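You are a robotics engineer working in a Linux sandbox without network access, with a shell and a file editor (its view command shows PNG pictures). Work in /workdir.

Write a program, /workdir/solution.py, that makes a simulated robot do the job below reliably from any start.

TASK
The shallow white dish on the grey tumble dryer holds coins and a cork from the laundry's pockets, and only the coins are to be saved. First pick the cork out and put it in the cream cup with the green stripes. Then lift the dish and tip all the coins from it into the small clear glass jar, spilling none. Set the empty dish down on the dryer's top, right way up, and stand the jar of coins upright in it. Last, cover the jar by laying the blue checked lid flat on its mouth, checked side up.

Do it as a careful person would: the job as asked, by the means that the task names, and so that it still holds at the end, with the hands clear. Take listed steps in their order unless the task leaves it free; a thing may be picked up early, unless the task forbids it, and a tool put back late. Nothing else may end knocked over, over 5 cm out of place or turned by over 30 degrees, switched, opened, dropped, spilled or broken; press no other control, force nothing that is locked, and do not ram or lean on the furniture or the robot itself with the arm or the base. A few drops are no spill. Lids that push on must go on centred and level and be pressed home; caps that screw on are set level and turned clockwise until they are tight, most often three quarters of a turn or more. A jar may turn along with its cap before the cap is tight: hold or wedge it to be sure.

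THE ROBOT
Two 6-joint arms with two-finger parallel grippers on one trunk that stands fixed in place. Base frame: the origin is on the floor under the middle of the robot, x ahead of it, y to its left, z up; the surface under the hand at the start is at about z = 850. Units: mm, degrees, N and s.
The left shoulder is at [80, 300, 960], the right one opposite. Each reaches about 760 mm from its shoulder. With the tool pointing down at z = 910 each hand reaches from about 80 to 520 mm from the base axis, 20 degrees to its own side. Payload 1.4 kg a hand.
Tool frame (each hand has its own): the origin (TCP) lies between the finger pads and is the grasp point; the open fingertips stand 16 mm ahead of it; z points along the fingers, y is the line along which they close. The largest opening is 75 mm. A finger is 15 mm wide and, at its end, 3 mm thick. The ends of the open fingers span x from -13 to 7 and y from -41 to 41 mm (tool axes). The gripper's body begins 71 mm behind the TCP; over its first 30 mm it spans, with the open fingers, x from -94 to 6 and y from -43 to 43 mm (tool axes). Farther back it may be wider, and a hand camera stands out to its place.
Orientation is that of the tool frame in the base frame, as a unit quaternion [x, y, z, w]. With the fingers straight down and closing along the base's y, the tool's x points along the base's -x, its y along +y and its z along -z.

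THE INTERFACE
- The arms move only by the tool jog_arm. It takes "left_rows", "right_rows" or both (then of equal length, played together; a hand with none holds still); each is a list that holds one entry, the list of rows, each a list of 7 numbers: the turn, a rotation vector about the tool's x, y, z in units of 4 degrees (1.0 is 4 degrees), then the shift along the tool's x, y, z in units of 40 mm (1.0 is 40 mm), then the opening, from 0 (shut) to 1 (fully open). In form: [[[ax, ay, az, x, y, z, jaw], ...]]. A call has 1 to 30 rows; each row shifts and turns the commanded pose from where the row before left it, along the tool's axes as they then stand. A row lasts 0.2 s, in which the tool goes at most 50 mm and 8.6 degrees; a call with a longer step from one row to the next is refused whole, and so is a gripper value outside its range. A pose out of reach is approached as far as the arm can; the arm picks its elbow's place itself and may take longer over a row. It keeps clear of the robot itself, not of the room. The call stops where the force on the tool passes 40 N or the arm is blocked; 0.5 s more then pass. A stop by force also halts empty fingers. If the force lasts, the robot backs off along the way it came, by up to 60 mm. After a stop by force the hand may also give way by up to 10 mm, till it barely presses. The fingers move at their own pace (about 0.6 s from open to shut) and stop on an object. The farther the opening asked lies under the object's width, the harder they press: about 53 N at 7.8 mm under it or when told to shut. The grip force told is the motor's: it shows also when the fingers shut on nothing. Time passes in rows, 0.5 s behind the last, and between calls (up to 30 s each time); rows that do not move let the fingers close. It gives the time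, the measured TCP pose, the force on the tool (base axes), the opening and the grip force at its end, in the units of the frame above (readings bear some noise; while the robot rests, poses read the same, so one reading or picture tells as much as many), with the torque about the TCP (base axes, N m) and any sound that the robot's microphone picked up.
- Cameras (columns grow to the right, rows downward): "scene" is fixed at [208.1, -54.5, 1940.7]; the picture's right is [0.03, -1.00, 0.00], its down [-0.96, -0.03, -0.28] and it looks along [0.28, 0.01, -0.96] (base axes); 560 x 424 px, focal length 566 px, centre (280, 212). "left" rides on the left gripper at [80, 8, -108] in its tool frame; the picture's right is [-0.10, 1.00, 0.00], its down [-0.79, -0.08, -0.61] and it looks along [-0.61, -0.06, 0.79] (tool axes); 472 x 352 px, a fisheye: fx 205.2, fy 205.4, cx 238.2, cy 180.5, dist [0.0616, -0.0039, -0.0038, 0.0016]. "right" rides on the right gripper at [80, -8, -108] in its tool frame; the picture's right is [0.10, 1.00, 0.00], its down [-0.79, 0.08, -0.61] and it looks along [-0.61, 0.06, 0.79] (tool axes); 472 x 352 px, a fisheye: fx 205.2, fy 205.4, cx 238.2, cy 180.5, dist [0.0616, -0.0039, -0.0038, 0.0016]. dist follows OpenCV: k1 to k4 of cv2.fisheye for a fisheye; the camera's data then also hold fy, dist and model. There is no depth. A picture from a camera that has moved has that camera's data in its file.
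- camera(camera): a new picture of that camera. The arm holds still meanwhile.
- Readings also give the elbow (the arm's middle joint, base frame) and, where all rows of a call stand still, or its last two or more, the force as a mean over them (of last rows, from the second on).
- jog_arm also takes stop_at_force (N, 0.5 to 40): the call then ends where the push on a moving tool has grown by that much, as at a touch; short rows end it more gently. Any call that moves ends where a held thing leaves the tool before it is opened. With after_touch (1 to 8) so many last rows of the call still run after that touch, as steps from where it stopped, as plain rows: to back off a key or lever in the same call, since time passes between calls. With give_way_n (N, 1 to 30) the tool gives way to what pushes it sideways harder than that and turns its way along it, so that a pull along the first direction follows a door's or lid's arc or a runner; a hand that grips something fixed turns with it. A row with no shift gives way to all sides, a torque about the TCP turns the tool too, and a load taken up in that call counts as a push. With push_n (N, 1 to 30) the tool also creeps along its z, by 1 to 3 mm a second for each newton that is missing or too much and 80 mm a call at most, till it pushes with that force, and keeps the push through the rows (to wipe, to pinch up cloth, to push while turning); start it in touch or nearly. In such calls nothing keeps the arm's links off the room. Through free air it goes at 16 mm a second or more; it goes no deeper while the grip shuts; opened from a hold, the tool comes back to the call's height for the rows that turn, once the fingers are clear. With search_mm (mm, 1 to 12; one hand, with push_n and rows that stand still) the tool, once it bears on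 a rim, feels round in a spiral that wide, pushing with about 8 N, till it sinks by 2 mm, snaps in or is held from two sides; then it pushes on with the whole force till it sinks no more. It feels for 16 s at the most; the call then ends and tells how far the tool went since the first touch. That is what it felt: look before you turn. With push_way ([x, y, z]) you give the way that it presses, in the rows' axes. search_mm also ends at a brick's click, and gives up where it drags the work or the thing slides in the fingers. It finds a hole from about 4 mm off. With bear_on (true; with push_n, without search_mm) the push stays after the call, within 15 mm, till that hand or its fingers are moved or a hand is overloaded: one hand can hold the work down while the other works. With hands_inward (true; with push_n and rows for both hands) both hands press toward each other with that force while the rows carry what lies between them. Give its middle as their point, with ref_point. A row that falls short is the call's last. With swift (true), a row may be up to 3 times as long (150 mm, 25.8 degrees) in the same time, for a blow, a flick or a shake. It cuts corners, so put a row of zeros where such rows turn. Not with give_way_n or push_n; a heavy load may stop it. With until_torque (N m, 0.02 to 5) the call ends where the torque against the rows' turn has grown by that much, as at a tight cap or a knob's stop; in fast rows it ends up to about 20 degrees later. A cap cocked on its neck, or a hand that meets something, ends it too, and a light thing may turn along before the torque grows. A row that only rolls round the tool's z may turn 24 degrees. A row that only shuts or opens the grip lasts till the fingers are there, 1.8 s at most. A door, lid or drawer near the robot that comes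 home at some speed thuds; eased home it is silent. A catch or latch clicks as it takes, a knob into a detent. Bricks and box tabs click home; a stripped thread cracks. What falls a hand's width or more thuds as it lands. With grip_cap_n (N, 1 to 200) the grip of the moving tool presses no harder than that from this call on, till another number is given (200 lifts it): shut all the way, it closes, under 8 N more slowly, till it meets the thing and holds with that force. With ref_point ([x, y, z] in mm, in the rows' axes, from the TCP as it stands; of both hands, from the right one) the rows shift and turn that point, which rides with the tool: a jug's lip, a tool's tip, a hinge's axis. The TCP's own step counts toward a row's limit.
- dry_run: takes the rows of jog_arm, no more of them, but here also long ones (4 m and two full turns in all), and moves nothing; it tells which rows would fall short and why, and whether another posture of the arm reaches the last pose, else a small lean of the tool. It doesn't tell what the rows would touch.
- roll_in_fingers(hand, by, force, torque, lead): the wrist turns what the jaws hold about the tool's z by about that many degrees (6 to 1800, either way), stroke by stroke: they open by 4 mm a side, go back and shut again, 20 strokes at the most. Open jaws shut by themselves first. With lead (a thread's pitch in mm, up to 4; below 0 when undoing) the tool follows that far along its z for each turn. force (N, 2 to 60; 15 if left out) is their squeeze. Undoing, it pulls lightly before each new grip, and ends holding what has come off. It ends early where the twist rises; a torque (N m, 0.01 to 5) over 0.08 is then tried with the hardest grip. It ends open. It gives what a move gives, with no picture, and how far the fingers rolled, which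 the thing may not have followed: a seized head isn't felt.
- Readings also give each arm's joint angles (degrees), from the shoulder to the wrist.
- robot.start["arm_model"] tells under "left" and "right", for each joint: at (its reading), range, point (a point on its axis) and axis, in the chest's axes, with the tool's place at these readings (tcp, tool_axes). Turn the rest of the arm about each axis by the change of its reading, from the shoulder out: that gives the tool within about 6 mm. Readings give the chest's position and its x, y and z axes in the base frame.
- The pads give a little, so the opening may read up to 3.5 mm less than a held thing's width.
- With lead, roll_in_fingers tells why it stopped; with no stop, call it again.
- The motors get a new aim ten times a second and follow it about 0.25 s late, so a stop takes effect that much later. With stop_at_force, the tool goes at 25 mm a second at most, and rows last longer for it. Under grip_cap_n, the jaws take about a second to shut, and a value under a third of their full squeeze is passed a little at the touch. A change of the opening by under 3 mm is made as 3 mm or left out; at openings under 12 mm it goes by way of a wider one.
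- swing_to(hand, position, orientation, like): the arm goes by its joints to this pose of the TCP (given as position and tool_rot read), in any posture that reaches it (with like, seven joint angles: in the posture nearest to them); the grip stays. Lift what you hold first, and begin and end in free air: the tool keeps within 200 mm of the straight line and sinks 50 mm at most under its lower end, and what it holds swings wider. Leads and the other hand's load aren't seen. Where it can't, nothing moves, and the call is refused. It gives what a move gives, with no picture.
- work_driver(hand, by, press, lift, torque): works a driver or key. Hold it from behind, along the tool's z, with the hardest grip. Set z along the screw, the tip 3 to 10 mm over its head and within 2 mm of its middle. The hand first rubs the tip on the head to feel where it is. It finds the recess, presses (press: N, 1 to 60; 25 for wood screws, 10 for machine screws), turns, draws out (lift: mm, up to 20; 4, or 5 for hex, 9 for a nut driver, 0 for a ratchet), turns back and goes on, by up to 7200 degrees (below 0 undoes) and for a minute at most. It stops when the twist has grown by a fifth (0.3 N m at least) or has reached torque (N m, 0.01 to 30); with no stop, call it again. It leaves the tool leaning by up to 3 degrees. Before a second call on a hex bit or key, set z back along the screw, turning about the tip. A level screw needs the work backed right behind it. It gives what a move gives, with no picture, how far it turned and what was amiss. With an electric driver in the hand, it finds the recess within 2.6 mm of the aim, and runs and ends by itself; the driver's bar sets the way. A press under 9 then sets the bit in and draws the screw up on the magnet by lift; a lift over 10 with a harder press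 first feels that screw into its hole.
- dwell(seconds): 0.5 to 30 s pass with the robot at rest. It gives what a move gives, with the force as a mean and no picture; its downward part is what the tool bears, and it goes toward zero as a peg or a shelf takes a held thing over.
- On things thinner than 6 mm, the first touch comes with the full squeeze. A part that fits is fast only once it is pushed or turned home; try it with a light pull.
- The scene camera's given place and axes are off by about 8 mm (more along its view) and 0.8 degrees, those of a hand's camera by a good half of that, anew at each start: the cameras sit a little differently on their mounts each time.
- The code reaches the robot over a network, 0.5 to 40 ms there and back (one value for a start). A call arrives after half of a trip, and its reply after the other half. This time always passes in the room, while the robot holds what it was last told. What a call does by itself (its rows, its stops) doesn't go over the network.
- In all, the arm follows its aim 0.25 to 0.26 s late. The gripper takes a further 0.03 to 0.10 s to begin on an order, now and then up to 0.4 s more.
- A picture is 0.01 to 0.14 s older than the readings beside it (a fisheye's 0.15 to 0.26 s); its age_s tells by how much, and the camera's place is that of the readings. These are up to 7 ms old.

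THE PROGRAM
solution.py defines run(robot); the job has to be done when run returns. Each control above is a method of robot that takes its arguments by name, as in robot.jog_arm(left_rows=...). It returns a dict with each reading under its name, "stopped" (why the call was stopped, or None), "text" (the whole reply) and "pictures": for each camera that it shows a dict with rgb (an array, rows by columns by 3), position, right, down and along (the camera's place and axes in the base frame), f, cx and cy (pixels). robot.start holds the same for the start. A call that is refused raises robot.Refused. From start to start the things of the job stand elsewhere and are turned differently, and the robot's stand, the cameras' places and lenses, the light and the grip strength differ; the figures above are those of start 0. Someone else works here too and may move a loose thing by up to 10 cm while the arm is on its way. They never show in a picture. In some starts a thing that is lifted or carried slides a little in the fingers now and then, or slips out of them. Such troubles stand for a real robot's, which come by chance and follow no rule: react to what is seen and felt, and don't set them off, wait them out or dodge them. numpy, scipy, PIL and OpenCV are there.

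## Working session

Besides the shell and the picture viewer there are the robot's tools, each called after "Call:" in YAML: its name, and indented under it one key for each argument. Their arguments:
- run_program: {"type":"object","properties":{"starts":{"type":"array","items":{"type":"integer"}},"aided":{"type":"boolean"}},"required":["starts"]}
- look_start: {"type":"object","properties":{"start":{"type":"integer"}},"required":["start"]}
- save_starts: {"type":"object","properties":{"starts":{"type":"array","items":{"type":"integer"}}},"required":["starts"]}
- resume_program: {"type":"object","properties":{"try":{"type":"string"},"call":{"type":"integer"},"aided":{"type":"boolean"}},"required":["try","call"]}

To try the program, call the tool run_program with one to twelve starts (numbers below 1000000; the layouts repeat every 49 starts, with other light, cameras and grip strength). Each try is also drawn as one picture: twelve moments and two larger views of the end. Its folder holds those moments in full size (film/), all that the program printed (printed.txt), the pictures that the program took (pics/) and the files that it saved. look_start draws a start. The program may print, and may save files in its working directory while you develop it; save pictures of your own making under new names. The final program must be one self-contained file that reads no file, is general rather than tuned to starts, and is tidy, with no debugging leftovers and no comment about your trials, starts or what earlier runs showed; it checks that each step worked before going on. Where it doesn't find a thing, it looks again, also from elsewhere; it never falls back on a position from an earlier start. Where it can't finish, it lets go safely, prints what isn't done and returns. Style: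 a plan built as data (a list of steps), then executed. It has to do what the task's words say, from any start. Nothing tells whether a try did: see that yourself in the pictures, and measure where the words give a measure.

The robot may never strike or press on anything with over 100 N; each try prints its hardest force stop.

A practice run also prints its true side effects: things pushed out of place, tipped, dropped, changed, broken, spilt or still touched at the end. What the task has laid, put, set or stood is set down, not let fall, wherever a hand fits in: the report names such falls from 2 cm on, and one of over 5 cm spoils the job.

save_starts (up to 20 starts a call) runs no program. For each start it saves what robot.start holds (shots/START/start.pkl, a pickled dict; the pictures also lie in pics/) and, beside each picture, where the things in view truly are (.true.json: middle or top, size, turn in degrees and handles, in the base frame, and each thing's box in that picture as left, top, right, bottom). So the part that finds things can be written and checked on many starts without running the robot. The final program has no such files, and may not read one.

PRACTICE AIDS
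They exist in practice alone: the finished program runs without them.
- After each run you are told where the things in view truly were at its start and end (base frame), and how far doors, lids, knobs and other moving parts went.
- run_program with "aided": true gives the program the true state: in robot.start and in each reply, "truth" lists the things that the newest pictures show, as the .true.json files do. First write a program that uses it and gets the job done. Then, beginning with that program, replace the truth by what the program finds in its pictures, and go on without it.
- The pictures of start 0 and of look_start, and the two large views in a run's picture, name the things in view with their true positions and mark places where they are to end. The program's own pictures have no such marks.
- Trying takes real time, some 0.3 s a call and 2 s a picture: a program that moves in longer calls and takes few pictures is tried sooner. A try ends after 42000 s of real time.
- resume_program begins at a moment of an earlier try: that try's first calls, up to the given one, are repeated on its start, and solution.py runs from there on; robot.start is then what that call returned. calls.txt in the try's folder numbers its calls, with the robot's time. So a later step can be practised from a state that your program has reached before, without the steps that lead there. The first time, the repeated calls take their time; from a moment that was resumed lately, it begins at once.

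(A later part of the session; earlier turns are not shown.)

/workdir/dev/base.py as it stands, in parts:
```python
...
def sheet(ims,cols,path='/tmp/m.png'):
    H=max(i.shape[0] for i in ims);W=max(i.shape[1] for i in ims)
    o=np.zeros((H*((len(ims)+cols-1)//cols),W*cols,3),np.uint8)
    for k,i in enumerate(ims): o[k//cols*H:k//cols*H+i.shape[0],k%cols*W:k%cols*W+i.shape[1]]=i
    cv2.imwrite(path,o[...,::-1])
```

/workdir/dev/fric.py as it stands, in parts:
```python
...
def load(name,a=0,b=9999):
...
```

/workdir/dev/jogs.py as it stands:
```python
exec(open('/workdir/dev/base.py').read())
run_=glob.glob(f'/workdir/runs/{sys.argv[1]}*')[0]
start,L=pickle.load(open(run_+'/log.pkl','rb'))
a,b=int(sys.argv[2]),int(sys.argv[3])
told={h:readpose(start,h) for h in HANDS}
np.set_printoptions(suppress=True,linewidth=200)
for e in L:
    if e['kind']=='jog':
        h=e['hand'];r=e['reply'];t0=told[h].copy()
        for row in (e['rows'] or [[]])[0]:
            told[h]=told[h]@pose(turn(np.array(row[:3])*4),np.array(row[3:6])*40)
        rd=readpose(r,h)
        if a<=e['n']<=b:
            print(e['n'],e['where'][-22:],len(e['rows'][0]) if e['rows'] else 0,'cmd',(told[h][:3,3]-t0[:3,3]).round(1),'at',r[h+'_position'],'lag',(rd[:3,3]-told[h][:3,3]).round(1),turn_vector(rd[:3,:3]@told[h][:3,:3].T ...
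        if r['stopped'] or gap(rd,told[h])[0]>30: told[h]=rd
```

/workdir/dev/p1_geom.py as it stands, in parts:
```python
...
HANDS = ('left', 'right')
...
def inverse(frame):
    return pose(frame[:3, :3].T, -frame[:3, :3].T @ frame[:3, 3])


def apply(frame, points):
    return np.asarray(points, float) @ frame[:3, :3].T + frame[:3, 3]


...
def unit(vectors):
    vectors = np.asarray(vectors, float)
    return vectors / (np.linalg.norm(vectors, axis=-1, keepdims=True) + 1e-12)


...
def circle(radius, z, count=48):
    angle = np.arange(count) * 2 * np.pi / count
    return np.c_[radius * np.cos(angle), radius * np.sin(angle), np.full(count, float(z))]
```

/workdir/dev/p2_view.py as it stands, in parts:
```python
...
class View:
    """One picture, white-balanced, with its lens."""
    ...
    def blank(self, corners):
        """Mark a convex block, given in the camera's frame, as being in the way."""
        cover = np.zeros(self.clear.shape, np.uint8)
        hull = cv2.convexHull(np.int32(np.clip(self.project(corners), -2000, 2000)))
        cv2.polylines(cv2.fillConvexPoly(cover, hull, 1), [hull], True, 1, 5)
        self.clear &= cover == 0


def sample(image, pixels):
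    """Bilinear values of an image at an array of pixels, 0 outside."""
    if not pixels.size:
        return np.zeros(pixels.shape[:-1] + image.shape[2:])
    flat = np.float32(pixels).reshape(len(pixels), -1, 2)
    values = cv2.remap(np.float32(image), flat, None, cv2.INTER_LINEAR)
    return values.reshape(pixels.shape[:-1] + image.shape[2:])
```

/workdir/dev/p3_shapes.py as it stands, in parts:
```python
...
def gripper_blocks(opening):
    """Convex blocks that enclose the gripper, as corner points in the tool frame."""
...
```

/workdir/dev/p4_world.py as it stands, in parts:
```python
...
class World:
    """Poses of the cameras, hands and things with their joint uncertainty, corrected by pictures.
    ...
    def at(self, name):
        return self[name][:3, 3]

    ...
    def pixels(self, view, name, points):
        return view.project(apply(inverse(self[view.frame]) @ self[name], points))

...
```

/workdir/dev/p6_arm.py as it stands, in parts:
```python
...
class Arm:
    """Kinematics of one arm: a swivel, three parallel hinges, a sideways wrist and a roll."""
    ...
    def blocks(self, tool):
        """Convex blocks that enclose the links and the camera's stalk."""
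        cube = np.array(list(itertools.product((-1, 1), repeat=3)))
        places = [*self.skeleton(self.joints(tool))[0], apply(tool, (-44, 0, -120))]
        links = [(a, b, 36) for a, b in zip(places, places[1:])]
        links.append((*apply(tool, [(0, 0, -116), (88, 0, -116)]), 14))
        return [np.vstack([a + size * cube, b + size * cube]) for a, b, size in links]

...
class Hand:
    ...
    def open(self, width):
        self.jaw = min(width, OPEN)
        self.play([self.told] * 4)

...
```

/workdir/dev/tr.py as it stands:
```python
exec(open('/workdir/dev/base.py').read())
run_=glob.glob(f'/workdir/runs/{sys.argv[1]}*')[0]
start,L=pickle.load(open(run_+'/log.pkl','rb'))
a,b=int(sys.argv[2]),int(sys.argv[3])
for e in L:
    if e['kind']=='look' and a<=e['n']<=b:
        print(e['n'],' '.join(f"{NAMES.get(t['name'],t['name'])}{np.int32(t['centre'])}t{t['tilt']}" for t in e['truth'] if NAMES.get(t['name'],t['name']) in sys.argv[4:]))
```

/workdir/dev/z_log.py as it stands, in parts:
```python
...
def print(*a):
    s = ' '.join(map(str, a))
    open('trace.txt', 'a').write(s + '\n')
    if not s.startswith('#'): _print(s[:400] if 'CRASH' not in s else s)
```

View /tmp/m.png

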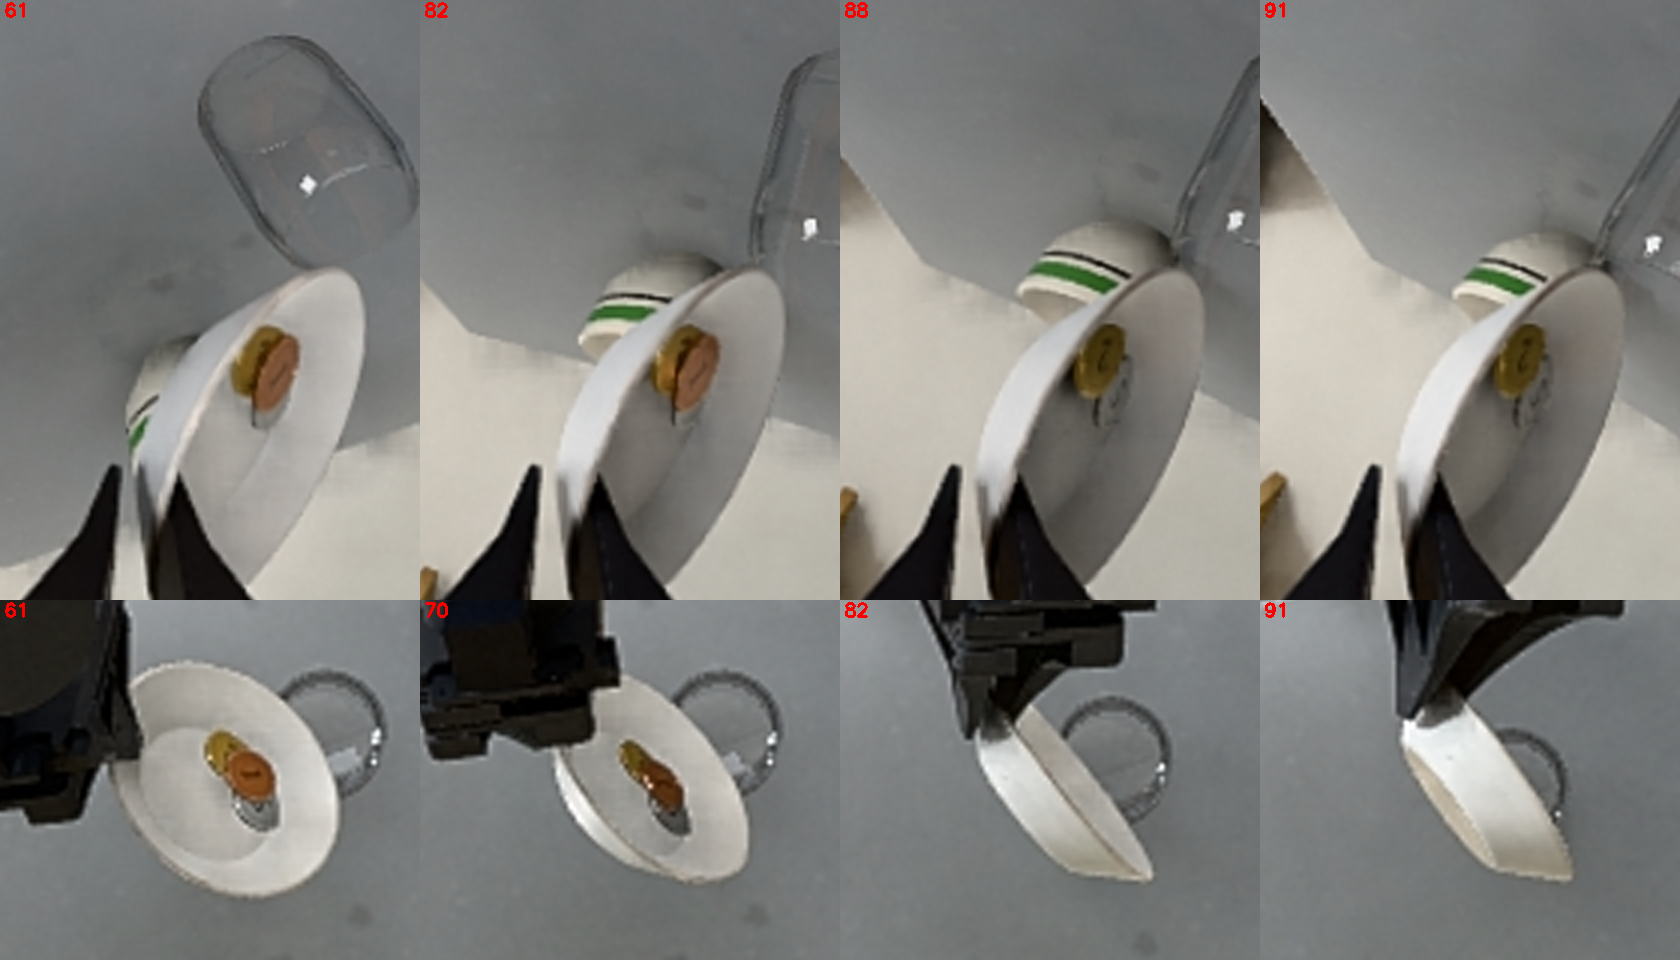

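Call:
resume_program:
  try: "007_start4"
  call: 91
  aided: true

```text
start 4: the program ran to its end; ended at 126 s after 12 calls; force stops 0; side effects: dish of keys tipped; dish of keys is still touched; picture: runs/008_start4/film.png
truly, at the start (base frame, mm): cork middle [529.0, -152.0, 878.0], turned -90.0 degrees; rinsed cider cup middle [655.0, -72.0, 879.0], turned 17.0 degrees; trinket dish middle [517.0, -170.0, 862.0], turned -90.0 degrees; yoghurt jar middle [478.0, -25.0, 884.0], turned 180.0 degrees; coin middle [511.0, -184.0, 863.0], turned -170.0 degrees; coin middle [533.0, -186.0, 861.0], turned -51.0 degrees; tumble dryer top top [635.0, 0.0, 850.0], turned -90.0 degrees; spare jam lid middle [502.0, 118.0, 855.0], turned 35.0 degrees; tumble dryer start button middle [344.0, -255.0, 760.0], slid to -0.0 (shut 0.0, open 2.0); washing machine start button middle [354.0, 395.0, 760.0], slid to -0.0 (shut 0.0, open 2.0); tumble dryer water tank middle [418.0, 188.0, 768.0], slid to 0.0 (shut 0.0, open 200.0); tumble dryer power button middle [344.0, -150.0, 760.0], slid to -0.0 (shut 0.0, open 2.0); washing machine power button middle [354.0, 500.0, 760.0], slid to -0.0 (shut 0.0, open 2.0); tumble dryer program dial middle [336.0, 5.0, 776.0], turned to 0.0 degrees (shut 0.0, open 315.0); washing machine program dial middle [346.0, 655.0, 776.0], turned to 0.0 degrees (shut 0.0, open 315.0); guest towel middle [620.0, 650.0, 861.0], its own corners [[404.0, 776.0, 853.0], [405.0, 768.0, 859.0], [402.0, 763.0, 864.0], [420.0, 770.0, 870.0]], 26% lying open
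truly, at the end (base frame, mm): cork middle [648.0, -73.0, 874.0], turned -127.0 degrees; rinsed cider cup middle [655.0, -72.0, 879.0], turned 17.0 degrees; trinket dish middle [479.0, -30.0, 976.0], turned 55.0 degrees; yoghurt jar middle [478.0, -23.0, 884.0], turned -180.0 degrees; coin middle [466.0, -25.0, 861.0], turned -38.0 degrees; coin middle [481.0, -14.0, 859.0], turned 128.0 degrees; coin middle [489.0, -23.0, 855.0], turned -10.0 degrees; tumble dryer top top [635.0, 0.0, 850.0], turned -90.0 degrees; spare jam lid middle [502.0, 118.0, 855.0], turned 35.0 degrees; washing machine power button middle [354.0, 500.0, 760.0], slid to -0.0 (shut 0.0, open 2.0); tumble dryer program dial middle [336.0, 5.0, 776.0], turned to 0.0 degrees (shut 0.0, open 315.0); washing machine start button middle [354.0, 395.0, 760.0], slid to -0.0 (shut 0.0, open 2.0); washing machine program dial middle [346.0, 655.0, 776.0], turned to 0.0 degrees (shut 0.0, open 315.0); tumble dryer power button middle [344.0, -150.0, 760.0], slid to -0.0 (shut 0.0, open 2.0); tumble dryer water tank middle [418.0, 188.0, 768.0], slid to 0.0 (shut 0.0, open 200.0); guest towel middle [620.0, 650.0, 861.0], its own corners [[404.0, 776.0, 853.0], [405.0, 768.0, 859.0], [402.0, 763.0, 864.0], [420.0, 770.0, 870.0]], 26% lying open
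truly, parts that move: tumble dryer start button slides from 0 (shut) to 2 (open) mm: -0 at the start, -0 to -0 on the way, -0 at the end; washing machine start button slides from 0 (shut) to 2 (open) mm: -0 at the start, -0 to -0 on the way, -0 at the end; tumble dryer water tank slides from 0 (shut) to 200 (open) mm: 0 at the start, 0 to 0 on the way, 0 at the end; tumble dryer power button slides from 0 (shut) to 2 (open) mm: -0 at the start, -0 to -0 on the way, -0 at the end; washing machine power button slides from 0 (shut) to 2 (open) mm: -0 at the start, -0 to -0 on the way, -0 at the end; tumble dryer program dial turns from 0 (shut) to 315 (open) degrees: 0 at the start, 0 to 0 on the way, 0 at the end; washing machine program dial turns from 0 (shut) to 315 (open) degrees: 0 at the start, 0 to 0 on the way, 0 at the end
ease [(95, 21, 113), (105, 15, 99), (115, 7, 83), (125, -60, 68), (135, -56, 53), (145, -51, 39)]
```

```bash
cd /workdir && python3 dev/tr.py 008 55 200 dish jar coin; cut -c1-200 runs/008_start4/trace.txt | tail -4; python3 dev/jogs.py 007 56 153 | cut -c1-150 | sed -n '1,14p;26,60p'; python3 dev/tr.py 007 116 153 dish jar lid
```

```text
94 dish[483 -38 976]t98 jar[478 -24 884]t0 coin[468 -27 866]t94 coin[499 -38 957]t100 coin[485 -23 855]t0
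97 dish[483 -36 983]t99 jar[478 -23 884]t0 coin[466 -25 861]t147 coin[481 -14 859]t16 coin[489 -23 855]t0
100 dish[480 -29 981]t103 jar[478 -23 884]t0 coin[466 -25 861]t147 coin[481 -14 859]t16 coin[489 -23 855]t0
103 dish[479 -30 976]t108 jar[478 -23 884]t0 coin[466 -25 861]t147 coin[481 -14 859]t16 coin[489 -23 855]t0
#94 116.3s body r:cup0.62 s:cup1.00 r:lid1.00 s:lid1.00 r:jar0.66 s:jar0.78 s:dish0.79 | dp [ 1.3  3.1 -2.9] dr [ 0.4 -0.3  3.3] w 10.6 dish[ 0  3 -1]t101/98 jar[ 0  4 -1] lid[0 4 0]
#97 118.9s body s:dish0.79 r:cup0.62 s:cup1.00 r:lid1.00 s:lid1.00 r:jar0.65 | dp [ 1.8  3.  -3. ] dr [ 0.4 -0.4  3.2] w 10.9 dish[ 0  3 -1]t101/99 jar[ 0  3 -1] lid[0 4 0]
#100 122.2s body s:dish0.67 r:cup0.56 s:cup1.00 r:lid1.00 s:lid1.00 r:jar0.55 | dp [ 1.9  3.1 -3.5] dr [ 0.3 -0.4  3.3] w 10.6 dish[ 0  3 -1]t105/103 jar[ 0  3 -1] lid[0 4 0]
#103 125.6s body s:dish0.61 s:cup1.00 r:lid1.00 s:lid1.00 r:jar0.48 | dp [ 1.7  2.1 -3.2] dr [ 0.1 -0.5  3.2] w 10.6 dish[ 1  0 -1]t114/108 jar[ 0  2 -1] lid[0 4 0]
56 tip_coins>travel 12 cmd [17.2 14.6 51.1] at [484.9, -165.7, 954.1] lag [-4.  -1.6 -9.3] [-1.   1.7 -0.8] F [-5.  2. -2.] w 10.6
59 tip_coins 20 cmd [-21.2  54.3  41.8] at [461.8, -113.0, 992.9] lag [ -5.9  -3.2 -12.3] [-0.9  2.6  0. ] F [-5. -4. -6.] w 10.6
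62 ns>home_in>settle>move 3 cmd [  2.4   5.1 -15.6] at [464.1, -109.4, 983.4] lag [-6.  -4.6 -6.2] [-0.7  2.1  0.1] F [-6. -3. -3.] w 10.6
65 tip_coins>move 12 cmd [-3.3  7.2  5.8] at [460.7, -101.0, 988.0] lag [-6.1 -3.4 -7.3] [-0.8  2.2  0.3] F [ 2.  1. -0.] w 10.6
68 tip_coins>move 10 cmd [-0.9  5.7  4.7] at [460.9, -94.8, 993.7] lag [-5.  -2.9 -6.3] [-0.3  2.   0.4] F [-1.  0.  0.] w 10.6
71 tip_coins>move 9 cmd [-3.8  4.   1.3] at [457.4, -92.1, 993.5] lag [-4.7 -4.1 -7.8] [-0.3  2.1  0.5] F [-2. -3. -2.] w 10.6
74 tip_coins>move 8 cmd [-1.4  7.8  5. ] at [456.2, -83.0, 998.3] lag [-4.5 -2.9 -8. ] [-0.3  2.1  0.2] F [-2. -4. -4.] w 10.6
77 tip_coins>move 8 cmd [-1.7  5.4  3.2] at [454.3, -76.2, 1001.3] lag [-4.7 -1.4 -8.2] [-0.2  2.2  0.5] F [-4. -6. -4.] w 10.6
80 tip_coins>move 9 cmd [-3.2  5.4  2.9] at [452.5, -71.7, 1004.4] lag [-3.3 -2.3 -8. ] [-0.5  2.2  0.5] F [ 1.  1. -2.] w 10.6
83 tip_coins>move 8 cmd [-4.   7.4  1.9] at [448.9, -63.6, 1005.2] lag [-2.9 -1.6 -9.1] [-0.3  2.1  0.5] F [-2. -4. -3.] w 10.6
86 tip_coins>move 10 cmd [-4.7  7.1  2.2] at [447.0, -54.8, 1009.9] lag [-0.1  0.2 -6.6] [0.3 1.9 0.8] F [-1. -2. -1.] w 10.6
89 tip_coins>move 8 cmd [-6.4  7.3 -1.2] at [439.7, -48.2, 1007.8] lag [-1.  -0.5 -7.5] [0.1 2.4 0.5] F [-3. -8. -4.] w 10.6
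92 tip_coins 20 cmd [  36.2 -107.8  -46.2] at [475.7, -157.4, 966.1] lag [-1.2 -1.9 -3. ] [-1.5  1.1 -0.4] F [-2.  0.  0.] w 10.6
94 h_down>put_down>travel 13 cmd [-37.9 -40.6 -47.3] at [434.5, -197.8, 908.6] lag [ -4.4  -1.7 -13.2] [-0.7  3.2  0.1] F [ 4. -1. -2.] w 10.6
117 stack>put_down>travel 11 cmd [   8.2 -160.3   14.2] at [483.3, -183.5, 945.8] lag [-2.1  2.3 -7. ] [-0.6  1.5  0. ] F [6. 2. 0.] w 52.5
120 wn>home_in>settle>move 3 cmd [  1.1  -1.1 -23.1] at [485.7, -185.5, 931.7] lag [-0.9  1.4  2. ] [-0.3  0.3 -0.1] F [1. 0. 1.] w 52.5
122 wn>home_in>settle>move 1 cmd [ 1.5  2.4 -1.4] at [484.5, -185.0, 925.5] lag [-3.5 -0.6 -2.8] [-0.6  1.   0. ] F [-6. -1. -3.] w 52.5
123 wn>home_in>settle>move 1 cmd [2.  0.9 6.8] at [487.6, -184.0, 928.6] lag [-2.5 -0.4 -6.6] [-0.6  1.5 -0. ] F [-5. -1. -3.] w 52.5
124 stack>put_down>move 8 cmd [ -4.7  -1.2 -38.1] at [488.5, -183.1, 905.0] lag [3.2 1.6 7.9] [ 0.3 -0.3 -0.3] F [2. 0. 3.] w 52.5
126 stack>put_down>move 1 cmd [-0.1 -0.  -4. ] at [491.2, -181.6, 905.0] lag [ 5.9  3.2 11.9] [ 0.4 -1.2 -0.2] F [5. 2. 6.] w 52.5
127 stack>put_down>move 1 cmd [-0.1 -0.  -4. ] at [492.3, -181.8, 904.4] lag [ 7.1  3.  15.3] [ 0.6 -1.5 -0.3] F [4. 1. 6.] w 52.5
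128 stack>put_down>open 4 cmd [0. 0. 0.] at [489.3, -182.5, 899.6] lag [ 4.1  2.3 10.5] [ 0.5 -1.  -0.3] F [-1.  0.  3.] w 74.9
130 stack>put_down>move 7 cmd [ 4.9  2.1 71.7] at [491.1, -181.9, 952.4] lag [ 1.   0.8 -8.4] [-0.3  1.2 -0. ] F [-1. -1. -3.] w 74.9
133 stack>pick_up>travel 14 cmd [ 14.7 302.1 -34.3] at [507.3, 119.6, 930.7] lag [2.5 0.2 4.2] [ 0.4  0.3 -0.3] F [-7. -6. -1.] w 74.9
135 stack>pick_up>open 4 cmd [0. 0. 0.] at [507.3, 119.7, 930.8] lag [2.5 0.3 4.3] [ 0.4  0.3 -0.3] F [-6. -5. -1.] w 74.9
136 up>home_in>settle>move 7 cmd [ -6.7  -3.5 -37.1] at [501.6, 116.4, 896.1] lag [3.5 0.4 6.6] [ 0.4 -0.6 -0.3] F [-11. -11.  -3.] w 74.9
138 up>home_in>settle>move 1 cmd [-0.1  2.6 -1.7] at [502.1, 119.6, 893.1] lag [4.1 1.1 5.3] [ 0.3 -0.4 -0.2] F [4. 1. 1.] w 74.9
139 up>home_in>settle>move 4 cmd [  1.   -1.3 -12.1] at [501.4, 118.1, 871.3] lag [ 2.5  0.8 -4.4] [-0.4  0.8  0.1] F [-2. -1. -1.] w 74.9
141 stack>pick_up>shut 7 cmd [0. 0. 0.] at [501.9, 118.1, 871.5] lag [ 3.   0.8 -4.2] [-0.1  0.4 -0.1] F [6. 5. 1.] w 64.0
142 stack>pick_up>move 7 cmd [-0.4 -0.4 26.4] at [501.7, 118.5, 905.4] lag [3.2 1.7 3.3] [ 0.5 -0.1  0. ] F [3. 2. 1.] w 64.0
144 stack>put_down>travel 20 cmd [  -6.2 -297.4   79.4] at [494.7, -178.9, 978.0] lag [ 2.4  1.7 -3.5] [-0.5  1.   0.1] F [4. 2. 1.] w 64.0
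147 wn>home_in>settle>move 4 cmd [ -3.2  -5.6 -16.8] at [491.2, -184.2, 961.0] lag [ 2.   2.  -3.8] [-0.4  1.1 -0.4] F [ 1.  1. -0.] w 64.0
148 wn>home_in>settle>move 1 cmd [ 0.6 -1.6  0.2] at [491.7, -185.7, 961.8] lag [ 2.   2.1 -3.2] [-0.2  0.9 -0.4] F [6. 2. 1.] w 64.0
150 stack>put_down>move 8 cmd [ -0.3  -0.1 -39.4] at [503.0, -181.9, 943.9] lag [13.6  6.  18.3] [ 1.3 -3.3 -0.2] F [-1. -1.  4.] w 64.0
152 stack>put_down>move 1 cmd [-0.1 -0.  -4. ] at [506.3, -181.0, 943.7] lag [16.9  6.9 22.1] [ 1.6 -4.4 -0.1] F [5. 2. 6.] w 64.0
153 stack>put_down>move 1 cmd [-0.1 -0.  -4. ] at [508.2, -180.6, 943.2] lag [18.9  7.3 25.6] [ 1.7 -5.1 -0.1] F [2. 0. 8.] w 64.0
116 dish[ 488 -182  862]t0 jar[478 -23 917]t0 lid[502 118 855]t0
119 dish[ 488 -182  862]t0 jar[ 486 -181  934]t0 lid[502 118 855]t0
121 dish[ 488 -182  862]t0 jar[ 488 -183  920]t1 lid[502 118 855]t0
125 dish[ 488 -182  862]t0 jar[ 491 -181  894]t1 lid[502 118 855]t0
129 dish[ 488 -182  862]t0 jar[ 494 -182  894]t4 lid[502 118 855]t0
131 dish[ 488 -182  862]t0 jar[ 494 -182  894]t4 lid[502 118 855]t0
132 dish[ 488 -182  862]t0 jar[ 494 -182  894]t4 lid[502 118 855]t0
134 dish[ 488 -182  862]t0 jar[ 494 -182  894]t4 lid[502 118 855]t0
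137 dish[ 488 -182  862]t0 jar[ 494 -182  894]t4 lid[502 118 855]t0
140 dish[ 488 -182  862]t0 jar[ 494 -182  894]t4 lid[502 118 855]t0
143 dish[ 488 -182  862]t0 jar[ 494 -182  894]t4 lid[503 118 889]t0
146 dish[ 488 -182  862]t0 jar[ 494 -182  894]t4 lid[ 496 -177  966]t0
149 dish[ 488 -182  862]t0 jar[ 494 -182  894]t4 lid[ 492 -183  949]t1
151 dish[ 488 -182  862]t0 jar[ 497 -181  894]t0 lid[ 504 -179  933]t0
```

```bash
cd /workdir && cat > dev/coin.py <<'E'
exec(open('/workdir/dev/base.py').read())
def looks(name,ns=None):
    run_=glob.glob(f'/workdir/runs/{name}*')[0]
    start,L=pickle.load(open(run_+'/log.pkl','rb'))
    for e in L:
        if e['kind']=='look' and (ns is None or e['n'] in ns):
            w=World();w.__dict__.update(e['after'])
            for c,p in zip(e['cams'],e['pics']):
                v=View(c if c=='scene' else c+' eye',p)
                into=inverse(w[v.frame])
                for i,h in enumerate(HANDS):
                    bl=[apply(into@w[h],b) for b in gripper_blocks(w.opening[h])]
                    if h!=c: bl+=[apply(into,b) for b in Arm(start['arm_model'][h],start['chest position']).blocks(e['read'][i])]
                    for b in bl:
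                        if h==c or b[:,2].min()>10: v.blank(b)
                yield e,w,v
E
python3 - <<'E'
exec(open('/workdir/dev/coin.py').read())
ims=[];im2=[]
for name,ns in (('007',(41,43,61,82,91,96,105)),('008',(97,103))):
  for e,w,v in looks(name,ns):
    eye=apply(inverse(w['dish']),w.at(v.frame))
    if unit(eye)[2]<.35: continue
    g=np.moveaxis(np.mgrid[-50:50:.5,-50:50:.5],0,-1);P=np.dstack([g,np.full(g.shape[:2],10.)])
    rgb=sample(v.rgb,w.pixels(v,'dish',P))
    rgb=rgb/np.median(rgb[np.linalg.norm(g,axis=2)<37],axis=0)
    im=np.uint8(np.clip(rgb*170,0,255));cv2.circle(im,(100,100),74,(0,255,0));cv2.putText(im,f"{e['n']}{v.frame[0]}",(2,14),0,.5,(255,0,0));ims.append(im)
    L=np.log(rgb+.05);gr=np.max([ndimage.morphological_gradient(cv2.GaussianBlur(L[...,k],(0,0),1),7) for k in range(3)],0)
    im2.append(np.uint8(np.clip(np.dstack([gr]*3)*700,0,255)))
sheet([np.vstack(x) for x in zip(ims,im2)],6)
E
python3 - <<'E'
exec(open('/workdir/dev/base.py').read())
from collections import Counter
C=Counter()
for s in range(30):
    T=json.load(open(glob.glob(f'shots/{s}/pics/*scene.true.json')[0]));T=T if isinstance(T,list) else T['things']
    d=[t for t in T if t['name']=='trinket dish'][0]
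    C[(d['yaw'],str([np.int32(np.round((np.array(t['centre'])-d['centre'])/3)*3).tolist() for t in T if t['name']=='coin']))]+=1
for k,v in C.most_common(): print(v,k)
E
```

```text
28 (-90.0, '[[-6, -15, 0], [15, -15, 0]]')
2 (-90.0, '[[-6, -15, 0], [15, -15, 0], [-6, -15, -3]]')
```

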